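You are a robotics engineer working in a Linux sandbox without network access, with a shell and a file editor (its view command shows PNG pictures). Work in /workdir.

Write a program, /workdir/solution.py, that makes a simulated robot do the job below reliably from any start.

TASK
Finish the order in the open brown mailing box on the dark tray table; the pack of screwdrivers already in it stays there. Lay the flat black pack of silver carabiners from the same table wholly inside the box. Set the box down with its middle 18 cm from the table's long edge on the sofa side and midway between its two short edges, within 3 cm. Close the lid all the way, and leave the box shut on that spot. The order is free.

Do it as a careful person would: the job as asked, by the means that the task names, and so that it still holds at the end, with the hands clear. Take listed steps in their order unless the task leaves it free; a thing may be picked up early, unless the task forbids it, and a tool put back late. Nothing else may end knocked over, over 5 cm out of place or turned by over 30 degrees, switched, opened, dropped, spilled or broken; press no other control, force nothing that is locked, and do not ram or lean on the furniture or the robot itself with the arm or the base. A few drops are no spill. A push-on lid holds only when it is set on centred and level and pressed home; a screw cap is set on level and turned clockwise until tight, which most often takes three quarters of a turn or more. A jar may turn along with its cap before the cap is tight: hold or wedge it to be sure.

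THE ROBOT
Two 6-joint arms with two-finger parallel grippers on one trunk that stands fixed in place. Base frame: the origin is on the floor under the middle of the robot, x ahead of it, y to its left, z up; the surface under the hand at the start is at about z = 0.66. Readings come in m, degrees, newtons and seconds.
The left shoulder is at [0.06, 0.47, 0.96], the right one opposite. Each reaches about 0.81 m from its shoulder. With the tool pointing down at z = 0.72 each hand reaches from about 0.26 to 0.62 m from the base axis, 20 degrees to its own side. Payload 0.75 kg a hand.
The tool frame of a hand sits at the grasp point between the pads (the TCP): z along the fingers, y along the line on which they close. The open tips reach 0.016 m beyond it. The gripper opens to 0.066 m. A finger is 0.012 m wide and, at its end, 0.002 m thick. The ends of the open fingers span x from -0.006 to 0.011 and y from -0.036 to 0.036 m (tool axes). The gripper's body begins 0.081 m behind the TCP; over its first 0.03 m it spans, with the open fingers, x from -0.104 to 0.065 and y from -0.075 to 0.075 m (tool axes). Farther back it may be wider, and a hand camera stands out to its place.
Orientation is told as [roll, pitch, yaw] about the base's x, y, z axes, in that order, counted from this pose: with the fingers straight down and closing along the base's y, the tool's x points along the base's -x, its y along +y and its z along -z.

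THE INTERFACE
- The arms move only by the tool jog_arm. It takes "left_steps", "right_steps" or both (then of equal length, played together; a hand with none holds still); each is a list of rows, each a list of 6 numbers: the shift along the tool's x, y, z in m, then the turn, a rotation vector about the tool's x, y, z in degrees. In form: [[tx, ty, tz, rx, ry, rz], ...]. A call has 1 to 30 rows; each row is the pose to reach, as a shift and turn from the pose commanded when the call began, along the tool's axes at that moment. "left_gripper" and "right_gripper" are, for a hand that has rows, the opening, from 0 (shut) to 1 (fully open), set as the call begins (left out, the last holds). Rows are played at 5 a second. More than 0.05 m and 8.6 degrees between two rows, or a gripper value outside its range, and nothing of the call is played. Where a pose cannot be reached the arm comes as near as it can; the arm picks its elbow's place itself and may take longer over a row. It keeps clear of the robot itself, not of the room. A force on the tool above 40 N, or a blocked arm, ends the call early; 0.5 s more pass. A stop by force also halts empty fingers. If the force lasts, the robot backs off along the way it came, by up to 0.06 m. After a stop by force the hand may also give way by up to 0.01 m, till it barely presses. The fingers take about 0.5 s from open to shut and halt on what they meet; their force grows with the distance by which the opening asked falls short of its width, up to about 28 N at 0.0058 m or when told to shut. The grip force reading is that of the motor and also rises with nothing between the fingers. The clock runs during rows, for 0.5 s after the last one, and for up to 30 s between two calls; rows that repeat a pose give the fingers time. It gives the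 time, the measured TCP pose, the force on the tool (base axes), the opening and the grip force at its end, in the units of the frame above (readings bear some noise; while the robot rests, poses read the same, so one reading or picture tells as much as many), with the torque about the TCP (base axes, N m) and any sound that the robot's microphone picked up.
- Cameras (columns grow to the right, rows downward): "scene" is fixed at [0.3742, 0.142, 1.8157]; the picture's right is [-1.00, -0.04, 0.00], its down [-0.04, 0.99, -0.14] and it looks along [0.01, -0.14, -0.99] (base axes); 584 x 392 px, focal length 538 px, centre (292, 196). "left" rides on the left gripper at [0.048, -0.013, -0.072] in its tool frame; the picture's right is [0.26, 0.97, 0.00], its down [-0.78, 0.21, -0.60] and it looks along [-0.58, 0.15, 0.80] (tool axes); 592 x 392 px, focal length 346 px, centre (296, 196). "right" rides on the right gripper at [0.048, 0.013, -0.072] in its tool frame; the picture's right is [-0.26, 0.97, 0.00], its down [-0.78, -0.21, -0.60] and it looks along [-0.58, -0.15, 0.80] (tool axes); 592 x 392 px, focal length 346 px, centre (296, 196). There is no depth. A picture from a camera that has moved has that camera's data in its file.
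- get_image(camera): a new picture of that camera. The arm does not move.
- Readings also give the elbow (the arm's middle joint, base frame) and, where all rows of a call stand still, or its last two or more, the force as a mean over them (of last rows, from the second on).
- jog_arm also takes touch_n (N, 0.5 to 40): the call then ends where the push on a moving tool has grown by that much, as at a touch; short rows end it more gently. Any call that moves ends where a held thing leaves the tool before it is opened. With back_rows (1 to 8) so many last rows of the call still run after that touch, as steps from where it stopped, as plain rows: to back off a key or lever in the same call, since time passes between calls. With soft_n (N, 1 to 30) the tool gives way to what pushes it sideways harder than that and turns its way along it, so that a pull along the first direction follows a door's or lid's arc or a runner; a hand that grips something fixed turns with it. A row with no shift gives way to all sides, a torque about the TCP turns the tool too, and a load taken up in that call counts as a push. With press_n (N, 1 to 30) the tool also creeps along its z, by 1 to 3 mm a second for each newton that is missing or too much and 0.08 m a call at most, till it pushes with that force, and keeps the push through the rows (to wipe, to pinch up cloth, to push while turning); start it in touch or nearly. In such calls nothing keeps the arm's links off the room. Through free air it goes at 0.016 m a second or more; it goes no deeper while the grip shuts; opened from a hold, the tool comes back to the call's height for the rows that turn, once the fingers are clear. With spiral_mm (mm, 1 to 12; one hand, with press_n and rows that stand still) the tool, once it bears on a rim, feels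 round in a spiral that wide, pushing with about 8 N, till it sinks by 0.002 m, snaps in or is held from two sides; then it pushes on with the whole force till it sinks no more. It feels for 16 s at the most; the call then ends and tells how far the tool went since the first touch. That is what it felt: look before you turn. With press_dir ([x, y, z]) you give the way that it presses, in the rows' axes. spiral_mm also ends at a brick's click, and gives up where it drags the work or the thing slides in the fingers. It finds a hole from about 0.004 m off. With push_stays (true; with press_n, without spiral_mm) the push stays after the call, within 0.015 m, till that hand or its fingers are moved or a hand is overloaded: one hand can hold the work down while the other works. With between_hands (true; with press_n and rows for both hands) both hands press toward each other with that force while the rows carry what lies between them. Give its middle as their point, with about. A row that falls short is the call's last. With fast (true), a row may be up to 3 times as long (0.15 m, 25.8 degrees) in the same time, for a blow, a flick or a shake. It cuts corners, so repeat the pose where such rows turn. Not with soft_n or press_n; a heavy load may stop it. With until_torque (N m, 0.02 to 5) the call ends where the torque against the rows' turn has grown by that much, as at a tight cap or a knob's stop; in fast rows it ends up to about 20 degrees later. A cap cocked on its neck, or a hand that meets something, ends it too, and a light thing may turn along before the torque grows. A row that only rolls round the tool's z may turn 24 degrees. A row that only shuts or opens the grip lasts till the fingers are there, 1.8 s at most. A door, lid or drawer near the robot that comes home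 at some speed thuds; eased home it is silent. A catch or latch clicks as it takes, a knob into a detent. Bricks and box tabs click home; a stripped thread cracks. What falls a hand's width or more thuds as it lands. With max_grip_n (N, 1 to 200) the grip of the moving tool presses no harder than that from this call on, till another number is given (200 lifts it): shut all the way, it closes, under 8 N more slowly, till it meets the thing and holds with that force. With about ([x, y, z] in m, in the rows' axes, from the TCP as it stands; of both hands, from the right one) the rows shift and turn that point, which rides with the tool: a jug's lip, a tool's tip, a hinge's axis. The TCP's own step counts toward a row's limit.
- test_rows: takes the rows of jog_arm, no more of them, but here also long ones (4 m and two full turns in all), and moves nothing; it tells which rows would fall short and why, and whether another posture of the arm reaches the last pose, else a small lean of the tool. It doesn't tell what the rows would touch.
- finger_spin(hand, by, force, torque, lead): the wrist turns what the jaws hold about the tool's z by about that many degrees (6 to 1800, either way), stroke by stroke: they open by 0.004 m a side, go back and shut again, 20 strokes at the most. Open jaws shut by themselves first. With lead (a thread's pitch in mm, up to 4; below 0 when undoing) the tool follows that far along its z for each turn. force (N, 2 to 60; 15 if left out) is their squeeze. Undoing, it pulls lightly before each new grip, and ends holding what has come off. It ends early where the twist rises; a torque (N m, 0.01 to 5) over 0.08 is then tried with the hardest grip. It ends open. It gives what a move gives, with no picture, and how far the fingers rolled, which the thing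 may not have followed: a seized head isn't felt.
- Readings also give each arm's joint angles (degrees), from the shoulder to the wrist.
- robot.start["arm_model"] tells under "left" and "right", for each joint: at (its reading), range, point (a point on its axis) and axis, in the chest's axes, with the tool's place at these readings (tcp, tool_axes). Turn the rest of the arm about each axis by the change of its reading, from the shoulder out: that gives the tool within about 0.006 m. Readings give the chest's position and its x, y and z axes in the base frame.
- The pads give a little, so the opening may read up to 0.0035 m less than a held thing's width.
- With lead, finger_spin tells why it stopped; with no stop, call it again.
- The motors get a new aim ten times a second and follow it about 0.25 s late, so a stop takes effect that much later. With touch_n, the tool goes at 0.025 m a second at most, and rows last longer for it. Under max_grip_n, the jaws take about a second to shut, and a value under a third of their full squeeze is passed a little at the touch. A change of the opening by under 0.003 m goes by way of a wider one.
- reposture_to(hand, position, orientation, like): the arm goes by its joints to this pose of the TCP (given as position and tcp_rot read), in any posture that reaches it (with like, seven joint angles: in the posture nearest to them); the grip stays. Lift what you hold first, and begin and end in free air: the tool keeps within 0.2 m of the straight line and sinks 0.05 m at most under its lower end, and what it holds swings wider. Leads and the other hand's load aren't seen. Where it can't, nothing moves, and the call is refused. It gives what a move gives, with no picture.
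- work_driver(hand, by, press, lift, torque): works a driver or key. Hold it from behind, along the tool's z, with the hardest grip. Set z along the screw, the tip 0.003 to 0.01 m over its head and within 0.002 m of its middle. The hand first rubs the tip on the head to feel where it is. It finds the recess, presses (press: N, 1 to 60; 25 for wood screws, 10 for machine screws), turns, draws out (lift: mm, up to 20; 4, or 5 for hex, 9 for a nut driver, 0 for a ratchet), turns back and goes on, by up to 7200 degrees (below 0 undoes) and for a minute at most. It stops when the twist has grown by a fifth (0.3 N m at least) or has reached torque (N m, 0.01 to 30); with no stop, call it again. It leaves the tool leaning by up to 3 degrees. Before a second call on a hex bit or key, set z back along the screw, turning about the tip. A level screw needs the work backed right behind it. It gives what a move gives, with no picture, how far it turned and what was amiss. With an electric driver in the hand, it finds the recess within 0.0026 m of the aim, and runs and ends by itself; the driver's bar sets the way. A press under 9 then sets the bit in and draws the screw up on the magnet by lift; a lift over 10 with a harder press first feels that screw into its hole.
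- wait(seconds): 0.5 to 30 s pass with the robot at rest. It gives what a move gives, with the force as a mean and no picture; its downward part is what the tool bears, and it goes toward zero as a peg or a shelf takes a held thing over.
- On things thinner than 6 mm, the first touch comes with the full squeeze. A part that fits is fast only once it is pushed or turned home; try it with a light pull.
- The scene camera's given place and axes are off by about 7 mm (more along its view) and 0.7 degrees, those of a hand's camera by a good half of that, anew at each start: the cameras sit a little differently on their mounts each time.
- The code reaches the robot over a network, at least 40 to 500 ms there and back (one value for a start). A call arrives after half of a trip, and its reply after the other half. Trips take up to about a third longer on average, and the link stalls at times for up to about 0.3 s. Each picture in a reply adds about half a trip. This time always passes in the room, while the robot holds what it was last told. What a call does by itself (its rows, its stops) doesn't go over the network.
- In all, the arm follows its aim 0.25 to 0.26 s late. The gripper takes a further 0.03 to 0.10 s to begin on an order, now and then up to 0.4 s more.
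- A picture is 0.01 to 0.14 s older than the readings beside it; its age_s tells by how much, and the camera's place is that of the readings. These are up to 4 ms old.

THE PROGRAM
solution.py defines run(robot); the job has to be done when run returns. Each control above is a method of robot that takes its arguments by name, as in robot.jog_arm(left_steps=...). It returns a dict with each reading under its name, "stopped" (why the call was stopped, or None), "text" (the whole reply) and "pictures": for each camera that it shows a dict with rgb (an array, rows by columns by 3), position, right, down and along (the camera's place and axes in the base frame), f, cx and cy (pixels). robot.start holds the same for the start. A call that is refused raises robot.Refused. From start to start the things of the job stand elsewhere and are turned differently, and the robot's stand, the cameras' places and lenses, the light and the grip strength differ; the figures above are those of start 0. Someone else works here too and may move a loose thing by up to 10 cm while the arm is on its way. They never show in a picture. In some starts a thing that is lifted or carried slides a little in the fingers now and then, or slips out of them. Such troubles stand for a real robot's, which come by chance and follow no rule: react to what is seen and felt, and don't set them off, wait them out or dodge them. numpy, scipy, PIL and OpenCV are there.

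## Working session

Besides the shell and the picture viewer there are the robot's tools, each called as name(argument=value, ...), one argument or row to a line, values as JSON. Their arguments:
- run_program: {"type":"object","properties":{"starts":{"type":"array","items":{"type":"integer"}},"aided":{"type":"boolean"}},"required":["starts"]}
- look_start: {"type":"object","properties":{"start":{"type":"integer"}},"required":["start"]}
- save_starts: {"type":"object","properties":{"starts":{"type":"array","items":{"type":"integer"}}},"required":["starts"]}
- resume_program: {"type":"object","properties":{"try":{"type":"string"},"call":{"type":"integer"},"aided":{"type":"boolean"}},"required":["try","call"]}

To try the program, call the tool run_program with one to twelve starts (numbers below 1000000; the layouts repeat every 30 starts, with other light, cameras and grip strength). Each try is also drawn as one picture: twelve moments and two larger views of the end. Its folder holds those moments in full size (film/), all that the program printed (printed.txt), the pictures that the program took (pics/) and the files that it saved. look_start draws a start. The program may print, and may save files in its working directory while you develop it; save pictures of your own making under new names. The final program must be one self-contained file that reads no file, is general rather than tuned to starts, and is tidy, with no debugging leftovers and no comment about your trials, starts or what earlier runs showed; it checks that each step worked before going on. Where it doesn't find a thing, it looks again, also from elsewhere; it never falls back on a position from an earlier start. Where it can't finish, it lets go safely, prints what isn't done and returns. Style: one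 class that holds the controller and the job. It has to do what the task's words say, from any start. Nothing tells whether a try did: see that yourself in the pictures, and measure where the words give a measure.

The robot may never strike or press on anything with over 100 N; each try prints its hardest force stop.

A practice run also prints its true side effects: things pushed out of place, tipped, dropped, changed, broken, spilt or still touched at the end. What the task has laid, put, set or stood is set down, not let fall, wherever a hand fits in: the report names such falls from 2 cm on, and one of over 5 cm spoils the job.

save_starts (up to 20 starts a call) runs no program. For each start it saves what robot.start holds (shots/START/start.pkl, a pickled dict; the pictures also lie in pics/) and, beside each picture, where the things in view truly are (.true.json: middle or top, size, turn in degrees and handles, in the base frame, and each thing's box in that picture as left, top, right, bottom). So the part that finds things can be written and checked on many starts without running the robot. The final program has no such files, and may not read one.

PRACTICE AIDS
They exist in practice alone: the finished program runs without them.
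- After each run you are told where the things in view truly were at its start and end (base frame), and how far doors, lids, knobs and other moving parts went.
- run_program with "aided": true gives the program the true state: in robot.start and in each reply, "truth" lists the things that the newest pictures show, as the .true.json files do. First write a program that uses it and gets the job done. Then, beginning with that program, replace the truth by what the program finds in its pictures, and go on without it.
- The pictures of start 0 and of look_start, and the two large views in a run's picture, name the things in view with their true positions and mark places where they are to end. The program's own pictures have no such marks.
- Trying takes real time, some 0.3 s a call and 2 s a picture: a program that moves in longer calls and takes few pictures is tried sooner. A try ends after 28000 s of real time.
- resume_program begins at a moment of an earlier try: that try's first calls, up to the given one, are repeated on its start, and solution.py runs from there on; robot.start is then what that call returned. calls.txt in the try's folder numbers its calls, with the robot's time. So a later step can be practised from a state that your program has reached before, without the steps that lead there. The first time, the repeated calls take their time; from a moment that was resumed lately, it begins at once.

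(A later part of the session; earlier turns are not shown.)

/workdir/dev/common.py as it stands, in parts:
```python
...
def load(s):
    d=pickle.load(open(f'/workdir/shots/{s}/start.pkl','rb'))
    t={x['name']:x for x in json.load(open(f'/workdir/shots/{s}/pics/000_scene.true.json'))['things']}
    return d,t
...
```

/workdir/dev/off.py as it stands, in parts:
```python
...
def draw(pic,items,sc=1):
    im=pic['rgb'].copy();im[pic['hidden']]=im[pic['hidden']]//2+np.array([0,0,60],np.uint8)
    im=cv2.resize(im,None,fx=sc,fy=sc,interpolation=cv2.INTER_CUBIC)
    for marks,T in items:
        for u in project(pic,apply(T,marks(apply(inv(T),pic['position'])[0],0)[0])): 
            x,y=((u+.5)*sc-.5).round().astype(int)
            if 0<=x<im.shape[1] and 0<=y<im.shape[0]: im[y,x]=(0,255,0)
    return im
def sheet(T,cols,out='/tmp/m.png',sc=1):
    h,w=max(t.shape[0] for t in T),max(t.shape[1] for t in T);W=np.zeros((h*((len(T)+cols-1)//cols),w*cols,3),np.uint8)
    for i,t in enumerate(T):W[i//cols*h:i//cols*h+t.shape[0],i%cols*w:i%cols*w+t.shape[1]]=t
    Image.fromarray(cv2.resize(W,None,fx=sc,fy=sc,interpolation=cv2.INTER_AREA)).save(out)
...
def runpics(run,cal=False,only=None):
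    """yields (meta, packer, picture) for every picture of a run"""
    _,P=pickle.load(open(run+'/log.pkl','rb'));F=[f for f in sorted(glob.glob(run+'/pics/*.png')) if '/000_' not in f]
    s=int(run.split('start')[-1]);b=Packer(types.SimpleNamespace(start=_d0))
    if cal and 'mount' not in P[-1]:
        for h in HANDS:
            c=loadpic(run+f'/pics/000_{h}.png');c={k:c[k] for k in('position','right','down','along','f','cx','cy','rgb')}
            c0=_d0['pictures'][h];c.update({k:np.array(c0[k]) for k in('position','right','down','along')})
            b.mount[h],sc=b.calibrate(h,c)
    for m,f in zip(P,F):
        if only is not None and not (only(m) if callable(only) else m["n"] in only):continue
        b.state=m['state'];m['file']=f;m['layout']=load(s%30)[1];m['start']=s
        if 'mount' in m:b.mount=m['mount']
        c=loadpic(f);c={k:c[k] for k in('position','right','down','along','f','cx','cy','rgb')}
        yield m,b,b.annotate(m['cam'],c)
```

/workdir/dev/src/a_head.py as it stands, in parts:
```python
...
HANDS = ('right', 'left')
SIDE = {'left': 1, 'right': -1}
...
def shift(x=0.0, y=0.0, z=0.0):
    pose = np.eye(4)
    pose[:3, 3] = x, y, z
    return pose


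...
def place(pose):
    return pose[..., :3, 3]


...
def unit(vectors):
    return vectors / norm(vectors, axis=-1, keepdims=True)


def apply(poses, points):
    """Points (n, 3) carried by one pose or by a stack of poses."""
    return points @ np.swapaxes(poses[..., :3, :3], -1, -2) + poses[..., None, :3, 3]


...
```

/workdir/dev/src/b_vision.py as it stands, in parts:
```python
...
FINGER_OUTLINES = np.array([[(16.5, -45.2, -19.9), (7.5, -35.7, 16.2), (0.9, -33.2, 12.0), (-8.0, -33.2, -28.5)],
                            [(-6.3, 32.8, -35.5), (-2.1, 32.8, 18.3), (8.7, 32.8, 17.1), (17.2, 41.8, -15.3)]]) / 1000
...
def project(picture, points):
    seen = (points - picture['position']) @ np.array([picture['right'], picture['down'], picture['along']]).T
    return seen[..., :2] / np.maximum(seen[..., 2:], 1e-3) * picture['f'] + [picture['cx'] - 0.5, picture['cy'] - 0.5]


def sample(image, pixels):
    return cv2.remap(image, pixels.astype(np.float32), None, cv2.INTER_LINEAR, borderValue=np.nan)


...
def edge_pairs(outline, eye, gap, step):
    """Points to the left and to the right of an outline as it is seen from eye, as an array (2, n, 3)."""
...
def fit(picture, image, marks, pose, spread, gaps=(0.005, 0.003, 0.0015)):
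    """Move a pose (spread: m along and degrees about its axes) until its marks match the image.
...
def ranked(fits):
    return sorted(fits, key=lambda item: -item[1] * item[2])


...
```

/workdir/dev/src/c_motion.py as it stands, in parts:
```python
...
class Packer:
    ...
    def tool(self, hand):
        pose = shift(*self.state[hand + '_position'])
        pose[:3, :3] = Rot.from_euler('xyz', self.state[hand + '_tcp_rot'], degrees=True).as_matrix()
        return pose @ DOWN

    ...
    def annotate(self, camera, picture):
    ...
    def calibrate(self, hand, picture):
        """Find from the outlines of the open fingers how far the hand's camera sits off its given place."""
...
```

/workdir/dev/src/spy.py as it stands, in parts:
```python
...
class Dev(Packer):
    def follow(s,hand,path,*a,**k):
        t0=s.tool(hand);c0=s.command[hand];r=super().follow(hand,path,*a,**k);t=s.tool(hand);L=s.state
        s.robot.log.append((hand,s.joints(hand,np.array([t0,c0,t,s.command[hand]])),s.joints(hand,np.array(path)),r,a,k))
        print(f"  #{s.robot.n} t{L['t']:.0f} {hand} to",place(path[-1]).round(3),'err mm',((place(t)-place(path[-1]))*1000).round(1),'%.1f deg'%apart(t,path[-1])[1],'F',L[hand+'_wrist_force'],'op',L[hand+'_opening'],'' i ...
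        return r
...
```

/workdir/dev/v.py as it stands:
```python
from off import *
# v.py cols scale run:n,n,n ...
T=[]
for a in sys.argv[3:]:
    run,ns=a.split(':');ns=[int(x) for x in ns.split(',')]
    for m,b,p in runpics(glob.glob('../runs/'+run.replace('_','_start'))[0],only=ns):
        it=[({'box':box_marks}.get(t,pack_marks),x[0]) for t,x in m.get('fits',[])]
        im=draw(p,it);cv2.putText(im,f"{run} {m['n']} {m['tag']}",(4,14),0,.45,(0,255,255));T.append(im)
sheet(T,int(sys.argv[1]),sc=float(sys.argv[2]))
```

```bash
cd /workdir/dev; grep -v '^$' ../runs/021_start19/printed.txt | sed -n '8,18p' | cut -c1-150; python3 v.py 3 .8 021_1:32,34,37,39,43,61
```

```text
  #9 t33 left to [0.345 0.012 0.781] err mm [-3.2  2.2 -6.7] 0.8 deg F [3.3, -4.6, 5.3] op 0.0449 
* 10 sight [0.340 -0.039 0.653 y-3 t3] 0.594 0.651 left ERR [-3. -5. -9.] yaw -3.3
  #11 t36 left to [ 0.344 -0.023  0.697] err mm [-0.2  1.5 -0.3] 0.3 deg F [-9.3, 15.8, 7.1] op 0.0449 
  #12 t37 left to [ 0.344 -0.023  0.697] err mm [-0.5  1.  -0.1] 0.3 deg F [-9.0, 15.5, 7.2] op 0.0449 
* 13 sight [0.338 -0.037 0.652 y-4 t3] 0.533 0.523 left ERR [-3. -6. -9.] yaw -3.7
  #14 t40 left to [ 0.343 -0.022  0.665] err mm [ 4.8 -7.7 13.5] 1.2 deg F [-11.2, 17.8, 20.6] op 0.0455 
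  TEXT 15 ['stopped in row 1 (left hand): the force on the tool passed its limit at 40 N (the readings are from after the stop); the commanded pose is
OP 0.0287
  #17 t50 left to [0.362 0.304 0.681] err mm [ 4.7 -9.1  6. ] 1.9 deg F [6.4, -5.9, -0.5] op 0.0307 
  #19 t53 left to [0.366 0.295 0.722] err mm [ 2.9 -5.2  3.4] 1.4 deg F [9.4, -4.7, -13.3] op 0.0446 
* 19 edge [0.353 0.304 0.660 y-14 t0] 
```

View /tmp/m.png

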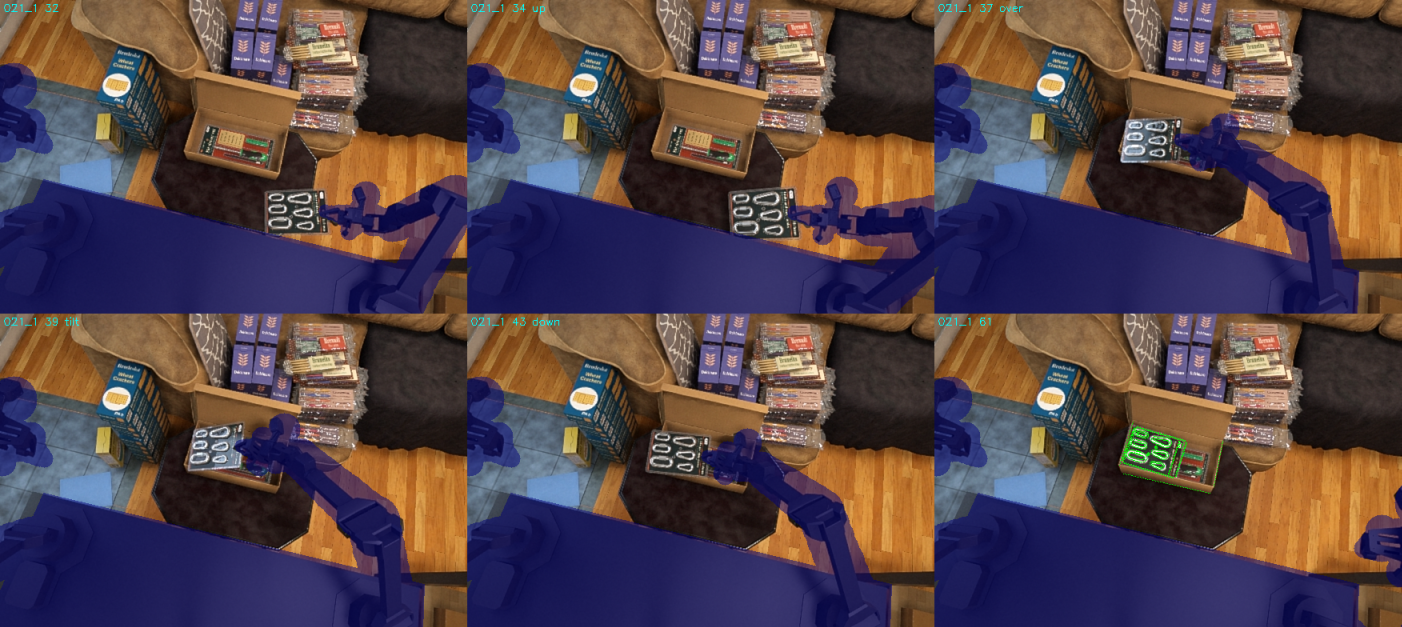

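```bash
cd /workdir/dev; cat > c2.py <<'E'
from off import *
T=[]
for run in ('021_start19','021_start1'):
  for m,b,p in runpics('../runs/'+run):
    h=m['cam']
    if h!='scene' and m['state'][h+'_opening']>.064:
        r=b.calibrate(h,p);print(run,m['n'],m['mount'][h]*1000,r[0]*1000,round(r[1],2))
for s in range(40):
    d,t=load(s);b=Packer(types.SimpleNamespace(start=d));o=[]
    for h in HANDS:
        r=b.calibrate(h,b.annotate(h,d['pictures'][h]));o.append('%s %.2f'%((r[0]*1000).round(),r[1]))
    print(s,*o,end=' | ' if s%3<2 else '\n')
d,t=load(19);b=Packer(types.SimpleNamespace(start=d));h='left';b.mount[h]=b.calibrate(h,b.annotate(h,d['pictures'][h]))[0]
mk=lambda eye,gap:np.hstack([edge_pairs(o,eye,gap,.001) for o in FINGER_OUTLINES[:, ::-1] * [1, -1, 1]])
p=b.annotate(h,d['pictures'][h]);p['hidden'][:]=0;T.append(draw(p,[(mk,b.tool(h))]))
for m,b,p in runpics('../runs/021_start19',only=[13,25]):
    p['hidden'][:]=0;T.append(draw(p,[(mk,b.tool(h))]*(m['n']>20)+[(pack_marks,m['fits'][0][1][0])]))
sheet(T,3,sc=.85)
E
python3 c2.py
```

```text
021_start19 25 [-1.897 -0.805  4.762] [-1.944 -1.204  5.406] 0.65
021_start19 27 [-1.897 -0.805  4.762] [-1.92  -1.081  5.337] 0.73
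021_start19 30 [-1.897 -0.805  4.762] [-2.03  -1.196  5.312] 0.48
021_start1 22 [ 3.795  0.088 -9.264] [-0.192  2.578  2.838] 0.54
021_start1 24 [ 3.795  0.088 -9.264] [-0.223  2.962  3.625] 0.74
021_start1 27 [ 3.795  0.088 -9.264] [0.082 2.493 3.986] 0.45
021_start1 46 [ 3.795  0.088 -9.264] [ 3.71   1.147 -8.801] 0.77
021_start1 49 [ 3.795  0.088 -9.264] [-0.378  2.583  2.052] 0.72
021_start1 52 [ 3.795  0.088 -9.264] [  4.104   0.954 -10.288] 0.62
021_start1 55 [ 3.795  0.088 -9.264] [  3.634   0.59  -10.344] 0.61
021_start1 58 [ 3.795  0.088 -9.264] [ 3.451  0.902 -9.21 ] 0.78
0 [ 5.  0. -7.] 0.77 [-3.  2. 10.] 0.68 | 1 [ 4.  0. -9.] 0.62 [-1. -0. -1.] 0.76 | 2 [ 8. -4. -6.] 0.64 [-7. -1.  3.] 0.68
3 [ 5.  2. -6.] 0.67 [  5.  -4. -11.] 0.73 | 4 [ 6.  0. -9.] 0.76 [-7. -4.  7.] 0.68 | 5 [-1. -2. -2.] 0.63 [-3.  1. -3.] 0.70
6 [-2.  4. -6.] 0.69 [ 4.  0. -6.] 0.76 | 7 [-4. -2. -4.] 0.68 [ 4.  3. -7.] 0.79 | 8 [ 5. -2. -2.] 0.75 [-4. -4.  4.] 0.69
9 [-3. -4. -2.] 0.72 [ 4.  2. -2.] 0.70 | 10 [-1.  1.  1.] 0.73 [-3.  0.  8.] 0.67 | 11 [  5.  -0. -12.] 0.80 [-0. -3. -1.] 0.56
12 [ 2. -5. -3.] 0.59 [-5.  0.  4.] 0.72 | 13 [-4. -7.  3.] 0.67 [ 2. -0. -8.] 0.74 | 14 [10.  3. -8.] 0.69 [ 2. -3.  3.] 0.71
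15 [-0. -4. -3.] 0.66 [ 6. -0. -8.] 0.69 | 16 [ 3. -1. -3.] 0.62 [-6.  4. 12.] 0.63 | 17 [1. 1. 1.] 0.69 [-3. -1.  3.] 0.66
18 [ 8. -4. -8.] 0.65 [-3.  2.  6.] 0.58 | 19 [-1. -2. -4.] 0.58 [-2. -1.  5.] 0.72 | 20 [-3. -2. -1.] 0.62 [ 2. -3. -0.] 0.74
21 [-0. -1. -2.] 0.79 [ 0. -3.  1.] 0.65 | 22 [-6.  2. -1.] 0.58 [ 4. -2.  3.] 0.74 | 23 [ 4.  2. -7.] 0.76 [-4. -4.  6.] 0.72
24 [-0. -1.  1.] 0.63 [-6.  5. -6.] 0.58 | 25 [ 0.  1. -1.] 0.77 [-2. -2.  3.] 0.68 | 26 [-0. -2.  3.] 0.74 [3. 2. 2.] 0.63
27 [-4.  1.  0.] 0.79 [ 1.  0. -7.] 0.72 | 28 [  1.   3. -12.] 0.59 [ 0. -2. -2.] 0.68 | 29 [ 2. -1.  1.] 0.77 [-4.  1.  3.] 0.70
30 [ 2.  3. -5.] 0.67 [-2. -0.  1.] 0.70 | 31 [ 6. -3. -6.] 0.66 [0. 2. 1.] 0.66 | 32 [ 1. -0. -7.] 0.81 [ 4.  1. -6.] 0.77
33 [ 1.  1. -6.] 0.74 [3. 4. 1.] 0.74 | 34 [-1. -3. -3.] 0.79 [ 4. -2. -3.] 0.70 | 35 [ 2. -2. -5.] 0.74 [-0.  2.  7.] 0.67
36 [-6. -0. -5.] 0.73 [-2. -2. -8.] 0.73 | 37 [ 7.  1. -6.] 0.76 [-2. -4.  5.] 0.70 | 38 [ 0.  2. -9.] 0.61 [-0.  0.  7.] 0.67
39 [ 5.  2. -9.] 0.77 [-5.  2. 12.] 0.68 | 
```

View /tmp/m.png

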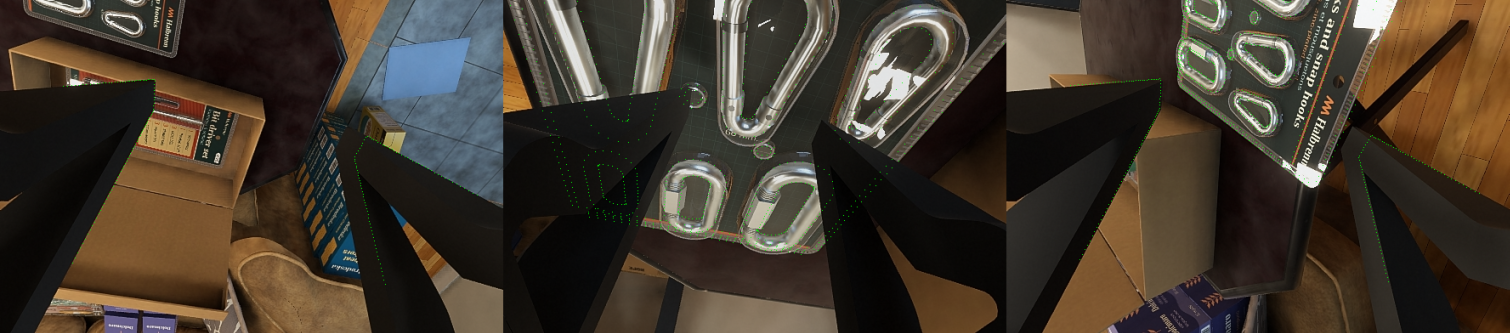

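```bash
cd /workdir/dev; cat > c3.py <<'E'
from off import *
T=[]
for s,h in((1,'right'),(19,'left'),(0,'right'),(0,'left'),(4,'right'),(25,'right')):
    d,t=load(s);b=Packer(types.SimpleNamespace(start=d))
    O=FINGER_OUTLINES if h=='right' else FINGER_OUTLINES[:, ::-1] * [1, -1, 1]
    p=b.annotate(h,d['pictures'][h]);im=((p['rgb']/255.)**.5*255).astype(np.uint8)
    print(s,h,p['f'],p['cx'],p['cy'],apply(inv(b.tool(h)),p['position'])*1000,d[h+'_opening'])
    for col in((255,0,0),(0,255,0)):
        for o in O: cv2.polylines(im,[project(p,apply(b.tool(h),o)).round().astype(np.int32)],False,col,1)
        b.mount[h]=b.calibrate(h,p)[0];p=b.annotate(h,d['pictures'][h])
    T.append(im[60:340])
sheet(T,2,sc=1)
E
python3 c3.py
```

```text
1 right 346.0 296.0 196.0 [[ 48.399  12.402 -71.352]] 0.0659
19 left 346.0 296.0 196.0 [[ 47.453 -12.656 -71.766]] 0.066
0 right 346.0 296.0 196.0 [[ 48.824  13.028 -71.441]] 0.066
0 left 346.0 296.0 196.0 [[ 48.426 -13.876 -71.604]] 0.066
4 right 346.0 296.0 196.0 [[ 48.074  13.178 -71.367]] 0.0659
25 right 346.0 296.0 196.0 [[ 48.248  13.439 -71.193]] 0.0659
```

View /tmp/m.png

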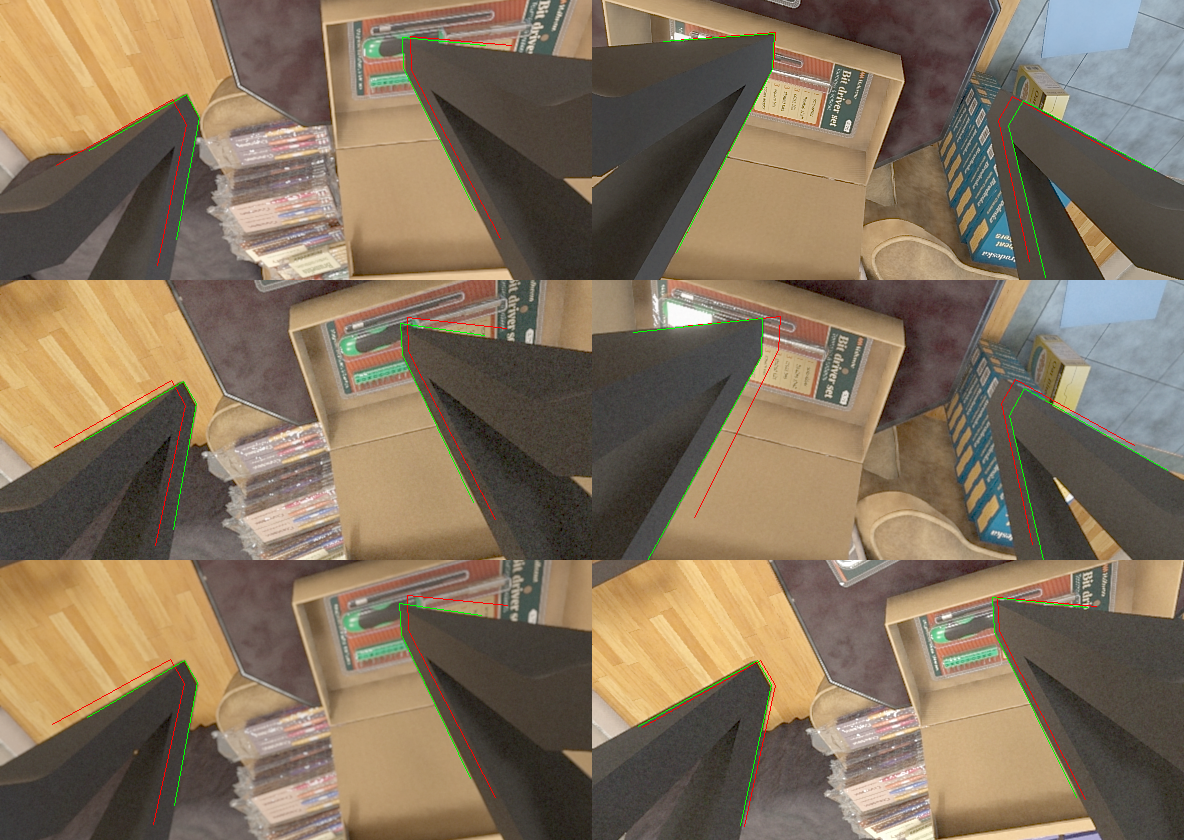

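```bash
cd /workdir/dev; cat > c4.py <<'E'
from off import *
def cal(b,h,p,img):
    outlines = FINGER_OUTLINES if h == 'right' else FINGER_OUTLINES[:, ::-1] * [1, -1, 1]
    tool,p=b.tool(h),dict(p,hidden=False)
    marks=lambda eye,gap:np.hstack([edge_pairs(o, eye, gap, 0.001) for o in outlines])
    fits=[fit(p,img,marks,shift(*p['along']*d)@tool,[.003]*3+[0]*3,(.002,.0006)) for d in(-.012,0,.012)]
    pose,score,_=ranked(fits)[0]
    return b.mount[h]-place(inv(tool)@pose),score
def F(p):
    rgb=cv2.GaussianBlur(p['rgb'].astype(np.float32),(0,0),.7)
    return .6*np.log(np.ptp(rgb,axis=2)+np.maximum(rgb.max(2)-70,0)+12)
if __name__=='__main__':
  for run in ('021_start19','021_start1'):
    for m,b,p in runpics('../runs/'+run):
      h=m['cam']
      if h!='scene' and m['state'][h+'_opening']>.064:
        r=cal(b,h,p,F(p));print(m['n'],(r[0]*1000).round(1),round(r[1],2),end=' | ')
    print()
  T=[]
  for s in range(40):
    d,t=load(s);b=Packer(types.SimpleNamespace(start=d));o=[]
    for h in HANDS:
        p=b.annotate(h,d['pictures'][h]);r=cal(b,h,p,F(p));o.append('%s %.2f'%((r[0]*1000).round(),r[1]))
        b.mount[h]=r[0];p=b.annotate(h,d['pictures'][h]);im=((p['rgb']/255.)**.5*255).astype(np.uint8)
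        for O in (FINGER_OUTLINES if h=='right' else FINGER_OUTLINES*[1,-1,1]): cv2.polylines(im,[project(p,apply(b.tool(h),O)).round().astype(np.int32)],False,(0,255,0),2)
        T.append((r[1],im[60:340]))
    print(s,*o,end=' | ' if s%3<2 else '\n')
  sheet([x[1] for x in sorted(T,key=lambda x:x[0])[:9]],3,sc=.7)
E
python3 c4.py
```

```text
25 [-2.  -1.2  5.5] 0.65 | 27 [-2.  -1.1  5.5] 0.7 | 30 [-4.8 -2.5 12. ] 0.52 | 
22 [ 8.1 -0.  13.4] 0.46 | 24 [ 4.2  1.1 -8.4] 0.72 | 27 [1.5 2.1 0.5] 0.52 | 46 [ 3.6  1.2 -8.6] 0.82 | 49 [ 3.8  1.  -9.6] 0.65 | 52 [  4.1   1.  -10.1] 0.54 | 55 [ 0.9 -1.9 -5. ] 0.48 | 58 [ 3.3  0.9 -8.8] 0.87 | 
0 [ 5.  0. -7.] 0.78 [-3.  2. 10.] 0.68 | 1 [ 4.  0. -9.] 0.70 [-1. -0. -2.] 0.71 | 2 [ 8. -4. -6.] 0.73 [-7. -1.  3.] 0.73
3 [ 5.  2. -6.] 0.76 [  5.  -4. -11.] 0.81 | 4 [ 6.  0. -8.] 0.78 [-7. -4.  7.] 0.72 | 5 [-1. -2. -2.] 0.74 [-2.  1. -3.] 0.73
6 [-1.  4. -6.] 0.81 [ 4.  0. -6.] 0.78 | 7 [-4. -2. -4.] 0.79 [ 4.  3. -8.] 0.79 | 8 [ 5. -2. -3.] 0.79 [-5. -4.  4.] 0.76
9 [-3. -5. -2.] 0.82 [ 3.  2. -2.] 0.74 | 10 [-1.  1.  1.] 0.80 [-3.  0.  9.] 0.68 | 11 [  5.  -0. -11.] 0.84 [-0. -2. -1.] 0.67
12 [ 2. -5. -3.] 0.67 [-4.  0.  4.] 0.77 | 13 [-4. -7.  3.] 0.75 [ 2. -0. -7.] 0.80 | 14 [10.  3. -8.] 0.79 [ 2. -3.  3.] 0.71
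15 [-1. -4. -2.] 0.72 [ 6.  0. -8.] 0.72 | 16 [ 3. -1. -3.] 0.69 [-2.  7.  4.] 0.54 | 17 [1. 1. 1.] 0.78 [-3. -1.  3.] 0.68
18 [ 8. -4. -7.] 0.70 [-3.  2.  6.] 0.58 | 19 [-1. -2. -4.] 0.68 [-2. -1.  5.] 0.76 | 20 [-3. -2. -2.] 0.71 [ 2. -3. -0.] 0.72
21 [ 0. -1. -2.] 0.83 [ 0. -3.  1.] 0.67 | 22 [-5.  2. -0.] 0.64 [ 4. -2.  2.] 0.75 | 23 [ 4.  2. -6.] 0.86 [-4. -4.  6.] 0.74
24 [-0. -1.  0.] 0.69 [-9.  3.  8.] 0.67 | 25 [ 0.  1. -0.] 0.80 [-2. -2.  4.] 0.73 | 26 [-0. -2.  3.] 0.82 [3. 2. 2.] 0.69
27 [-4.  0.  0.] 0.87 [-3. -1.  4.] 0.77 | 28 [  2.   3. -11.] 0.66 [ 1. -2. -2.] 0.68 | 29 [ 2. -1.  1.] 0.79 [-4.  1.  3.] 0.68
30 [ 2.  3. -5.] 0.74 [-2. -0.  1.] 0.73 | 31 [ 6. -3. -5.] 0.73 [-4.  0. 11.] 0.78 | 32 [ 2. -0. -7.] 0.86 [ 4.  2. -6.] 0.85
33 [ 1.  1. -6.] 0.82 [4. 4. 0.] 0.78 | 34 [-1. -3. -3.] 0.85 [ 5. -2. -3.] 0.78 | 35 [ 2. -2. -5.] 0.79 [-0.  2.  8.] 0.68
36 [-6. -1. -5.] 0.83 [-2. -2. -8.] 0.77 | 37 [ 7.  1. -5.] 0.80 [-2. -4.  5.] 0.76 | 38 [ 0.  2. -8.] 0.70 [ 4.  2. -4.] 0.75
39 [ 5.  2. -8.] 0.83 [-5.  2. 13.] 0.70 | 
```

View /tmp/m.png

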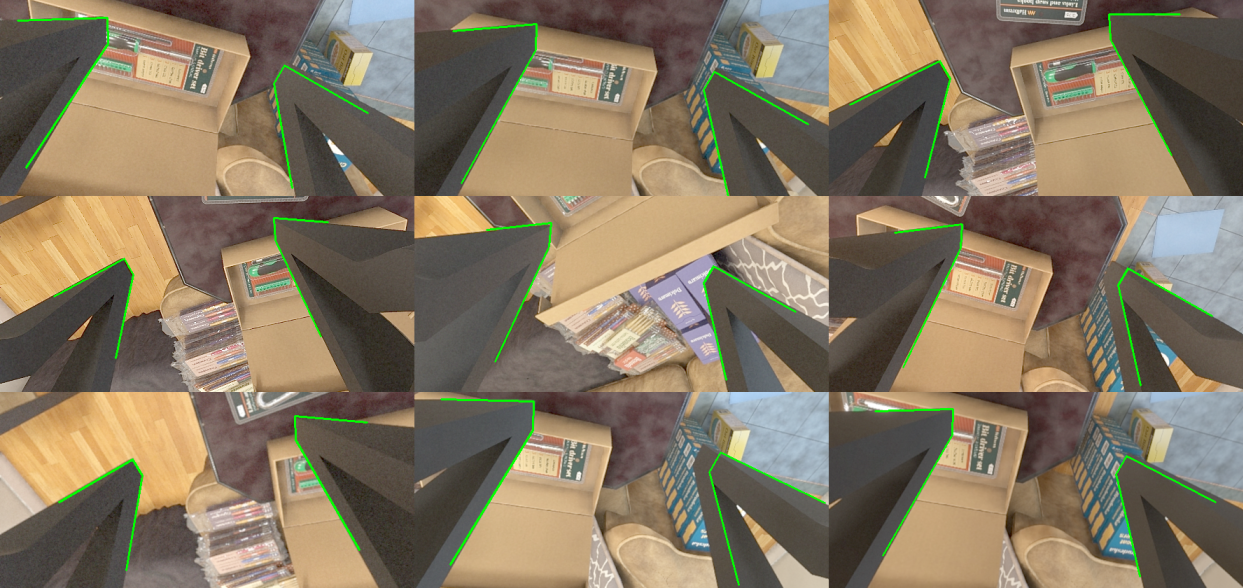

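```bash
cd /workdir/dev; cat > c5.py <<'E'
from c4 import *
def brute(b,h,p,img,gaps=(.0004,.001)):
    O = FINGER_OUTLINES if h == 'right' else FINGER_OUTLINES[:, ::-1] * [1, -1, 1]
    tool=b.tool(h);eye=apply(inv(tool),p['position'])[0]
    P=np.hstack([edge_pairs(o,eye,g,.004) for o in O for g in gaps])
    G=np.array(list(product(np.arange(-11,11.1,.75),np.arange(-8,8.1,.75),np.arange(-14,14.1,1))))/1000
    l,d=np.hsplit(sample(img,project(p,apply(tool,np.vstack(P)-G[:,None]))),2);sc=np.nanmean(np.tanh(2*(l-d)),1)
    return G[sc.argmax()],sc.max()
for s in (0,4,16,18,19,24,27,31,39):
    d,t=load(s);b=Packer(types.SimpleNamespace(start=d));h='left';p=b.annotate(h,d['pictures'][h])
    t0=time.time();r=brute(b,h,p,F(p));print(s,r[0]*1000,r[1],time.time()-t0)
    G=np.maximum(F(p),.6*np.log(22));r=brute(b,h,p,G);print('   clip',r[0]*1000,r[1],cal(b,h,p,G))
d,t=load(19);T=[]
for h in HANDS:
    p=d['pictures'][h];f=F(p);T.append(np.dstack([np.clip((f-1.45)*200,0,255).astype(np.uint8)]*3))
sheet(T,2,sc=.8)
E
python3 c5.py
```

```text
0 [-2.75  1.75 10.  ] 0.6711769 0.48732423782348633
   clip [ 1.  4. -1.] 0.616558165019317 (array([ 0.001,  0.004, -0.001]), np.float64(0.6133811885291385))
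4 [-6.5 -3.5  6. ] 0.6929343 0.2529435157775879
   clip [-6.5 -3.5  6. ] 0.6014188211025107 (array([-0.006, -0.003,  0.006]), np.float64(0.6104927594710009))
16 [-5.75  4.75 12.  ] 0.5955418 0.2609372138977051
   clip [-5.75  4.75 12.  ] 0.5188405712187251 (array([-0.002,  0.007,  0.004]), np.float64(0.5376181188112146))
18 [-6.5 -0.5 14. ] 0.60500985 0.2604711055755615
   clip [-6.5 -0.5 14. ] 0.5342070798886523 (array([-0.003,  0.001,  0.006]), np.float64(0.5558959869148178))
19 [-2.  -0.5  5. ] 0.7186883 0.26746225357055664
   clip [-2.75 -1.25  7.  ] 0.6533319281635813 (array([-0.002, -0.001,  0.005]), np.float64(0.6797816903949887))
24 [-5.75  4.75 -5.  ] 0.67591983 0.4984564781188965
   clip [-5.75  4.75 -5.  ] 0.6342414030530541 (array([-0.006,  0.005, -0.005]), np.float64(0.6238437686019049))
27 [ 1.    0.25 -8.  ] 0.7307747 0.26202821731567383
   clip [ 1.    0.25 -8.  ] 0.6855298389211807 (array([ 0.001,  0.   , -0.007]), np.float64(0.7267663925550979))
31 [-4.25  0.25 12.  ] 0.74244744 0.24668288230895996
   clip [-3.5   0.25  9.  ] 0.6820079144557415 (array([-0.   ,  0.002,  0.   ]), np.float64(0.6631950825731181))
39 [-5.    1.75 13.  ] 0.6558311 0.2558634281158447
   clip [-5.    1.75 13.  ] 0.6003101630046945 (array([-0.003,  0.003,  0.006]), np.float64(0.5671773925096837))
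```

View /tmp/m.png

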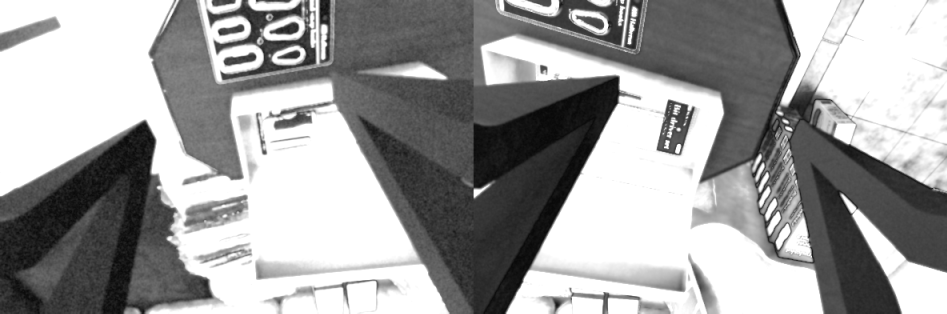

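```bash
cd /workdir/dev; cat > c6.py <<'E'
from c4 import *
from scipy.optimize import least_squares
def findline(img,a,b):
    n=unit(np.array([(b-a)[1],-(b-a)[0]]));t=np.linspace(0,1,40)[:,None];best=None
    o,s=np.meshgrid(np.arange(-40,40,.5),np.arange(-22,22.1,.5));o=o.ravel()[:,None,None];s=s.ravel()[:,None,None]
    P=a+(b-a)*t+n*(o+s*t)
    return P,n,sum(np.nanmean(np.tanh(2*(sample(img,P+n*g)-sample(img,P-n*g))),1) for g in(1,2.5))/2
D={}
for h in HANDS:
    O=FINGER_OUTLINES*[1,-SIDE[h],1];segs=[(O[0,1],O[0,0],-1),(O[0,2],O[0,3],1),(O[1,1],O[1,0],-1),(O[1,2],O[1,3],1)]
    for s in range(40):
        d,t=load(s);b=Packer(types.SimpleNamespace(start=d));p=b.annotate(h,d['pictures'][h]);img=np.maximum(F(p),.6*np.log(24));L=[]
        for A,B,sg in segs:
            a,c=project(p,apply(b.tool(h),np.array([A,B])));a=a+(c-a)*.2
            P,n,sc=findline(img,a,c);sc=sc*sg*-SIDE[h];i=np.nanargmax(sc);L.append((P[i,[0,-1]],sc[i],(P[i,[0,-1]]-a)@n*sg*-SIDE[h]))
        D[h,s]=(dict(p,rgb=None,hidden=None),b.tool(h),L)
    for k in range(4):
        X=np.array([D[h,s][2][k][2] for s in range(40) if D[h,s][2][k][1]>.35]);print(h,k,len(X),np.median(X,0),X.std(0))
pickle.dump(D,open('lines.pkl','wb'))
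for h in HANDS:
  for useop in(0,1):
    O=FINGER_OUTLINES*[1,-SIDE[h],1]*1000;S0=np.array([(O[0,1],O[0,0]),(O[0,2],O[0,3]),(O[1,1],O[1,0]),(O[1,2],O[1,3])])
    def res(x,full=False):
        S=x[:24].reshape(4,2,3);X=x[24:].reshape(40,4);r=[]
        for s in range(40):
            p,tool,L=D[h,s]
            U=project(p,apply(tool,((S+np.sign(S)*[0,X[s,3]*useop/2,0]).reshape(8,3)-X[s,:3])/1000)).reshape(4,2,2)
            for (a,c),(P,sc,_) in zip(U,L):
                if sc>.35:r+=list((P-a)@unit(np.array([(c-a)[1],-(c-a)[0]])))
        if full:return np.array(r)
        return np.r_[r,(S-S0).ravel()/8,X.ravel()/8,X.mean(0)*2]
    r=least_squares(res,np.r_[S0.ravel(),np.zeros(160)],loss='soft_l1',max_nfev=25);e=res(r.x,True);X=r.x[24:].reshape(40,4)
    print(h,useop,'res',np.percentile(abs(e),[50,80,95]),'std',X.std(0),'mean',X.mean(0));print(r.x[:24].reshape(4,6).round(1))
E
python3 c6.py 2>&1 | grep -v Warn
```

```text
right 0 39 [3. 4.] [12.416 15.131]
right 1 2 [11.   13.25] [4.5  5.25]
right 2 40 [0.5  0.75] [12.119 16.095]
right 3 38 [-1.25 -1.  ] [13.001 17.384]
left 0 40 [2.5  4.75] [11.032 14.074]
left 1 40 [7.5  9.75] [10.85  12.427]
left 2 40 [ 0.  -0.5] [11.375 15.122]
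left 3 39 [1.  0.5] [12.024 16.529]
right 0 res [0.294 0.563 1.231] std [3.456 2.468 4.902 0.   ] mean [-0.008 -0.078 -0.007  0.   ]
[[ 10.1 -29.5  14.2  16.7 -45.9 -19.9]
 [ -0.4 -30.8  12.3  -9.5 -31.2 -28.2]
 [  5.1  30.2  16.7 -10.6  34.3 -34.7]
 [  8.6  33.1  17.1  15.2  46.3 -14.3]]
right 1 res [0.299 0.544 1.149] std [2.687 2.875 1.597 4.286] mean [-0.019 -0.03   0.015 -0.065]
[[ 10.4 -28.7  14.3  17.3 -44.4 -20.1]
 [  0.3 -31.4  12.1  -9.3 -32.1 -28.2]
 [  5.7  30.1  16.3 -10.1  34.2 -34.3]
 [ 10.5  29.1  16.1  17.3  41.7 -15.3]]
left 0 res [0.366 0.926 1.881] std [3.24  2.253 4.344 0.   ] mean [ 0.001  0.132 -0.009  0.   ]
[[  9.5  32.4  15.6  17.   45.9 -19.7]
 [  1.3  30.2  11.9 -11.8  33.7 -27.6]
 [  4.  -30.6  17.4  -9.9 -33.9 -34.8]
 [  8.6 -33.6  17.3  15.5 -45.7 -14.5]]
left 1 res [0.4   0.922 1.873] std [2.695 2.213 1.693 2.373] mean [-0.005  0.079 -0.002 -0.042]
[[ 10.4  30.1  15.2  17.5  44.9 -19.9]
 [  1.   30.4  11.9 -12.6  34.3 -27.1]
 [  3.7 -30.8  17.2 -12.  -34.8 -34.4]
 [  9.6 -31.8  16.9  16.7 -43.6 -14.9]]
```

```bash
cd /workdir/dev; cat > c7.py <<'E'
from c4 import *
import c4
from scipy.optimize import least_squares
D=pickle.load(open('lines.pkl','rb'));K=list(D)
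O0=FINGER_OUTLINES*1000;I=[1,0,2,3,5,4,6,7]
def res(x,full=False):
    S=x[:24].reshape(8,3);X=x[24:].reshape(80,3);r=[]
    for (h,s),m in zip(K,X):
        p,tool,L=D[h,s];U=project(p,apply(tool,(S[I]-m)*[1,-SIDE[h],1]/1000)).reshape(4,2,2)
        for (a,c),(P,sc,_) in zip(U,L):
            if sc>.35:r+=list((P-a)@unit(np.array([(c-a)[1],-(c-a)[0]])))
    if full:return np.array(r)
    return np.r_[r,(S.ravel()-O0.ravel())/6,X.ravel()/6,X.mean(0)*4,(S[[2,3,4,5],1]-[-32.5,-32.5,32.5,32.5]),(S[[1,2,5,6],2]-16)/1.5]
r=least_squares(res,np.r_[O0.ravel(),np.zeros(240)],loss='soft_l1',max_nfev=20);O=r.x[:24].reshape(2,4,3).round(1);print(O.tolist(),np.percentile(abs(res(r.x,1)),[50,80,95]),r.x[24:].reshape(80,3).mean(0))
c4.FINGER_OUTLINES=O/1000;T=[];bad=[]
for (h,s),m in zip(K,r.x[24:].reshape(80,3)):
    d,t=load(s);b=Packer(types.SimpleNamespace(start=d));p=b.annotate(h,d['pictures'][h]);q=cal(b,h,p,np.maximum(F(p),.6*np.log(20)))
    e=q[0]*1000-m*[1,-SIDE[h],1]
    if norm(e)>1.5:print(h,s,e,q[1])
    b.mount[h]=q[0];p=b.annotate(h,d['pictures'][h]);im=((p['rgb']/255.)**.5*255).astype(np.uint8)
    for o in O*[1,-SIDE[h],1]/1000: cv2.polylines(im,[project(p,apply(b.tool(h),o)).round().astype(np.int32)],False,(0,255,0),2)
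    T.append((q[1],im[60:340]))
print(np.percentile([x[0] for x in T],[0,10,50,100]))
sheet([x[1] for x in sorted(T,key=lambda x:x[0])[:5]]+[T[59][1]],3,sc=.7)
for run in ('021_start19','021_start1'):
    for m,b,p in runpics('../runs/'+run):
      h=m['cam']
      if h!='scene' and m['state'][h+'_opening']>.064:
        r=cal(b,h,p,np.maximum(F(p),.6*np.log(20)));print(m['n'],(r[0]*1000).round(1),round(r[1],2),end=' | ')
E
python3 c7.py 2>&1 | grep -v Warn
```

```text
[[[17.3, -44.8, -20.3], [10.3, -28.0, 15.7], [-0.0, -31.1, 15.6], [-12.1, -33.5, -27.2]], [[-9.1, 33.8, -34.4], [5.7, 30.0, 15.9], [9.4, 32.4, 16.0], [15.8, 45.0, -14.6]]] [0.348 0.786 1.803] [-0.011 -0.038  0.016]
right 0 [-0.987  0.312  2.829] 0.6821675685560659
right 1 [ 1.421 -0.681 -3.504] 0.6131080905307696
right 3 [-0.412 -0.1    2.28 ] 0.6196910777396558
right 4 [-1.168  0.308  3.711] 0.6806315117475337
right 5 [-1.38   0.25   4.767] 0.6597539626101119
right 7 [-1.796  0.688  6.205] 0.6978918094111312
right 8 [-0.767  0.074  2.706] 0.6614095218657353
right 9 [-1.492  0.504  5.009] 0.6978249844134377
right 10 [-1.711  0.443  5.357] 0.667090946366117
right 11 [-0.461 -0.137  2.434] 0.779551195150669
right 12 [-0.768  0.186  2.102] 0.6056957627572187
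right 13 [-2.206  1.195  7.049] 0.6399230304740747
right 15 [-0.722 -0.009  3.175] 0.6804670786838755
right 17 [-0.168 -0.302  1.549] 0.7078540742820519
right 19 [-0.85   0.112  3.216] 0.6397865397174227
right 20 [-1.099  0.138  4.091] 0.6071000941442197
right 21 [-1.656  0.288  5.074] 0.6954482113131768
right 22 [-2.571  0.859  9.771] 0.6169169732814463
right 23 [-0.326 -0.141  1.821] 0.7571945360348006
right 24 [-0.594  0.067  2.093] 0.6460528827595784
right 25 [-1.489  0.512  4.561] 0.6901839161901733
right 26 [-1.968  0.571  6.331] 0.7065078656076067
right 27 [-2.184  0.702  7.024] 0.742498035607007
right 28 [-1.15   0.253  3.866] 0.6059369384362011
right 29 [-5.634  2.27  18.787] 0.622379481283279
right 31 [ 1.618 -1.014 -2.699] 0.6360602791161659
right 32 [-1.772  0.466  5.094] 0.7005094488410198
right 33 [-1.798  0.379  5.65 ] 0.6395444252923171
right 34 [-1.769  0.651  5.317] 0.6944768628818621
right 35 [-0.959  0.451  2.603] 0.67312682967205
right 36 [-2.112  0.666  7.213] 0.6931082440619502
right 37 [-1.344  0.285  3.678] 0.6601668990967884
right 38 [ 0.585 -0.363 -1.607] 0.7001553975126193
right 39 [-0.408  0.145  2.173] 0.7660366320178726
left 3 [-0.438  0.168  1.682] 0.824634381226001
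left 8 [-0.365  0.203  1.694] 0.6958668228276933
left 11 [-0.369  0.231  1.893] 0.6605929709373515
left 14 [-4.387 -1.169 11.963] 0.5871803449819918
left 21 [-4.691 -1.31  13.38 ] 0.5979180101161635
left 22 [-0.42   0.109  1.482] 0.7986177083203289
left 25 [0.688 0.299 7.223] 0.6914234445914613
left 29 [-0.274  0.252  1.498] 0.7777563517521243
left 36 [-0.405  0.255  1.462] 0.7882204979941038
left 38 [-0.461  0.092  1.772] 0.7301696865616077
[0.587 0.617 0.691 0.832]
25 [0.2 0.1 0.6] 0.55 | 27 [ 0.3  0.2 -0. ] 0.62 | 30 [ 0.5 -0.1 -0.3] 0.46 | 22 [ 4.6  0.9 12.1] 0.39 | 24 [ 2.1  1.6 -1.8] 0.7 | 27 [ 2.4  1.3 -0.8] 0.47 | 46 [ 1.7  1.6 -2.4] 0.78 | 49 [ 1.9  1.4 -2.8] 0.69 | 52 [ 2.1  1.4 -2.9] 0.53 | 55 [3.7 0.7 8. ] 0.46 | 58 [ 1.3  1.3 -1.7] 0.85 | 
```

View /tmp/m.png

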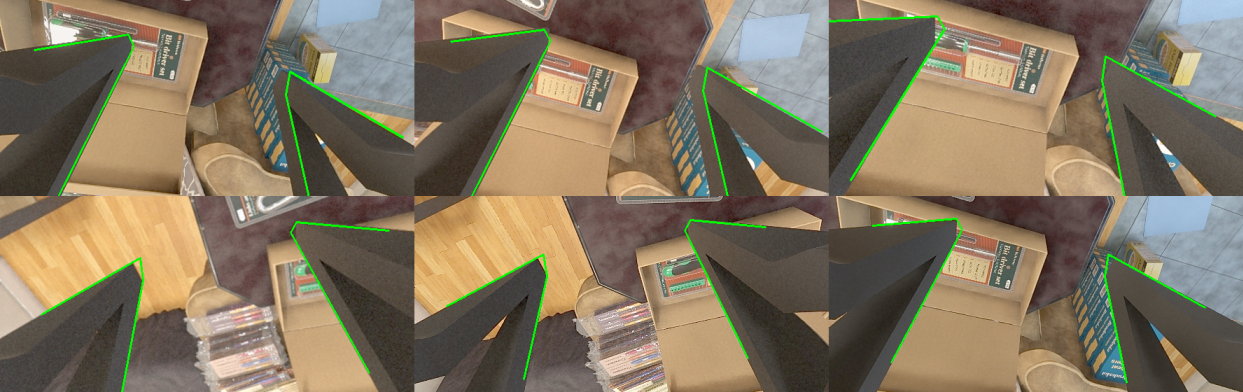

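```bash
cd /workdir/dev; cat > c8.py <<'E'
from c4 import *
T=[]
def add(b,h,p,m):
    im=((p['rgb']/255.)**.45*255).astype(np.uint8);q=dict(p,position=apply(b.tool(h),np.array([[.048,-SIDE[h]*.013,-.072]])+m)[0])
    im=cv2.resize(im,None,fx=2,fy=2,interpolation=cv2.INTER_CUBIC)
    for o in FINGER_OUTLINES*[1,-SIDE[h],1]: cv2.polylines(im,[(project(q,apply(b.tool(h),o))*2+.5).round().astype(np.int32)],False,(0,255,0),1)
    if h=='left':im=im[:,::-1]
    T.append(im[120:680,200:1000])
for run,n in (('021_start1',58),('021_start19',25)):
    for m,b,p in runpics('../runs/'+run,only=[n]):add(b,m['cam'],p,m['mount'][m['cam']] if n==58 else 0)
for s in (32,11):
    d,t=load(s);b=Packer(types.SimpleNamespace(start=d));h='left' if s==32 else 'right';p=b.annotate(h,d['pictures'][h]);add(b,h,p,b.calibrate(h,p)[0])
sheet(T,2,sc=.8)
E
python3 c8.py
```

```text
(no output)
```

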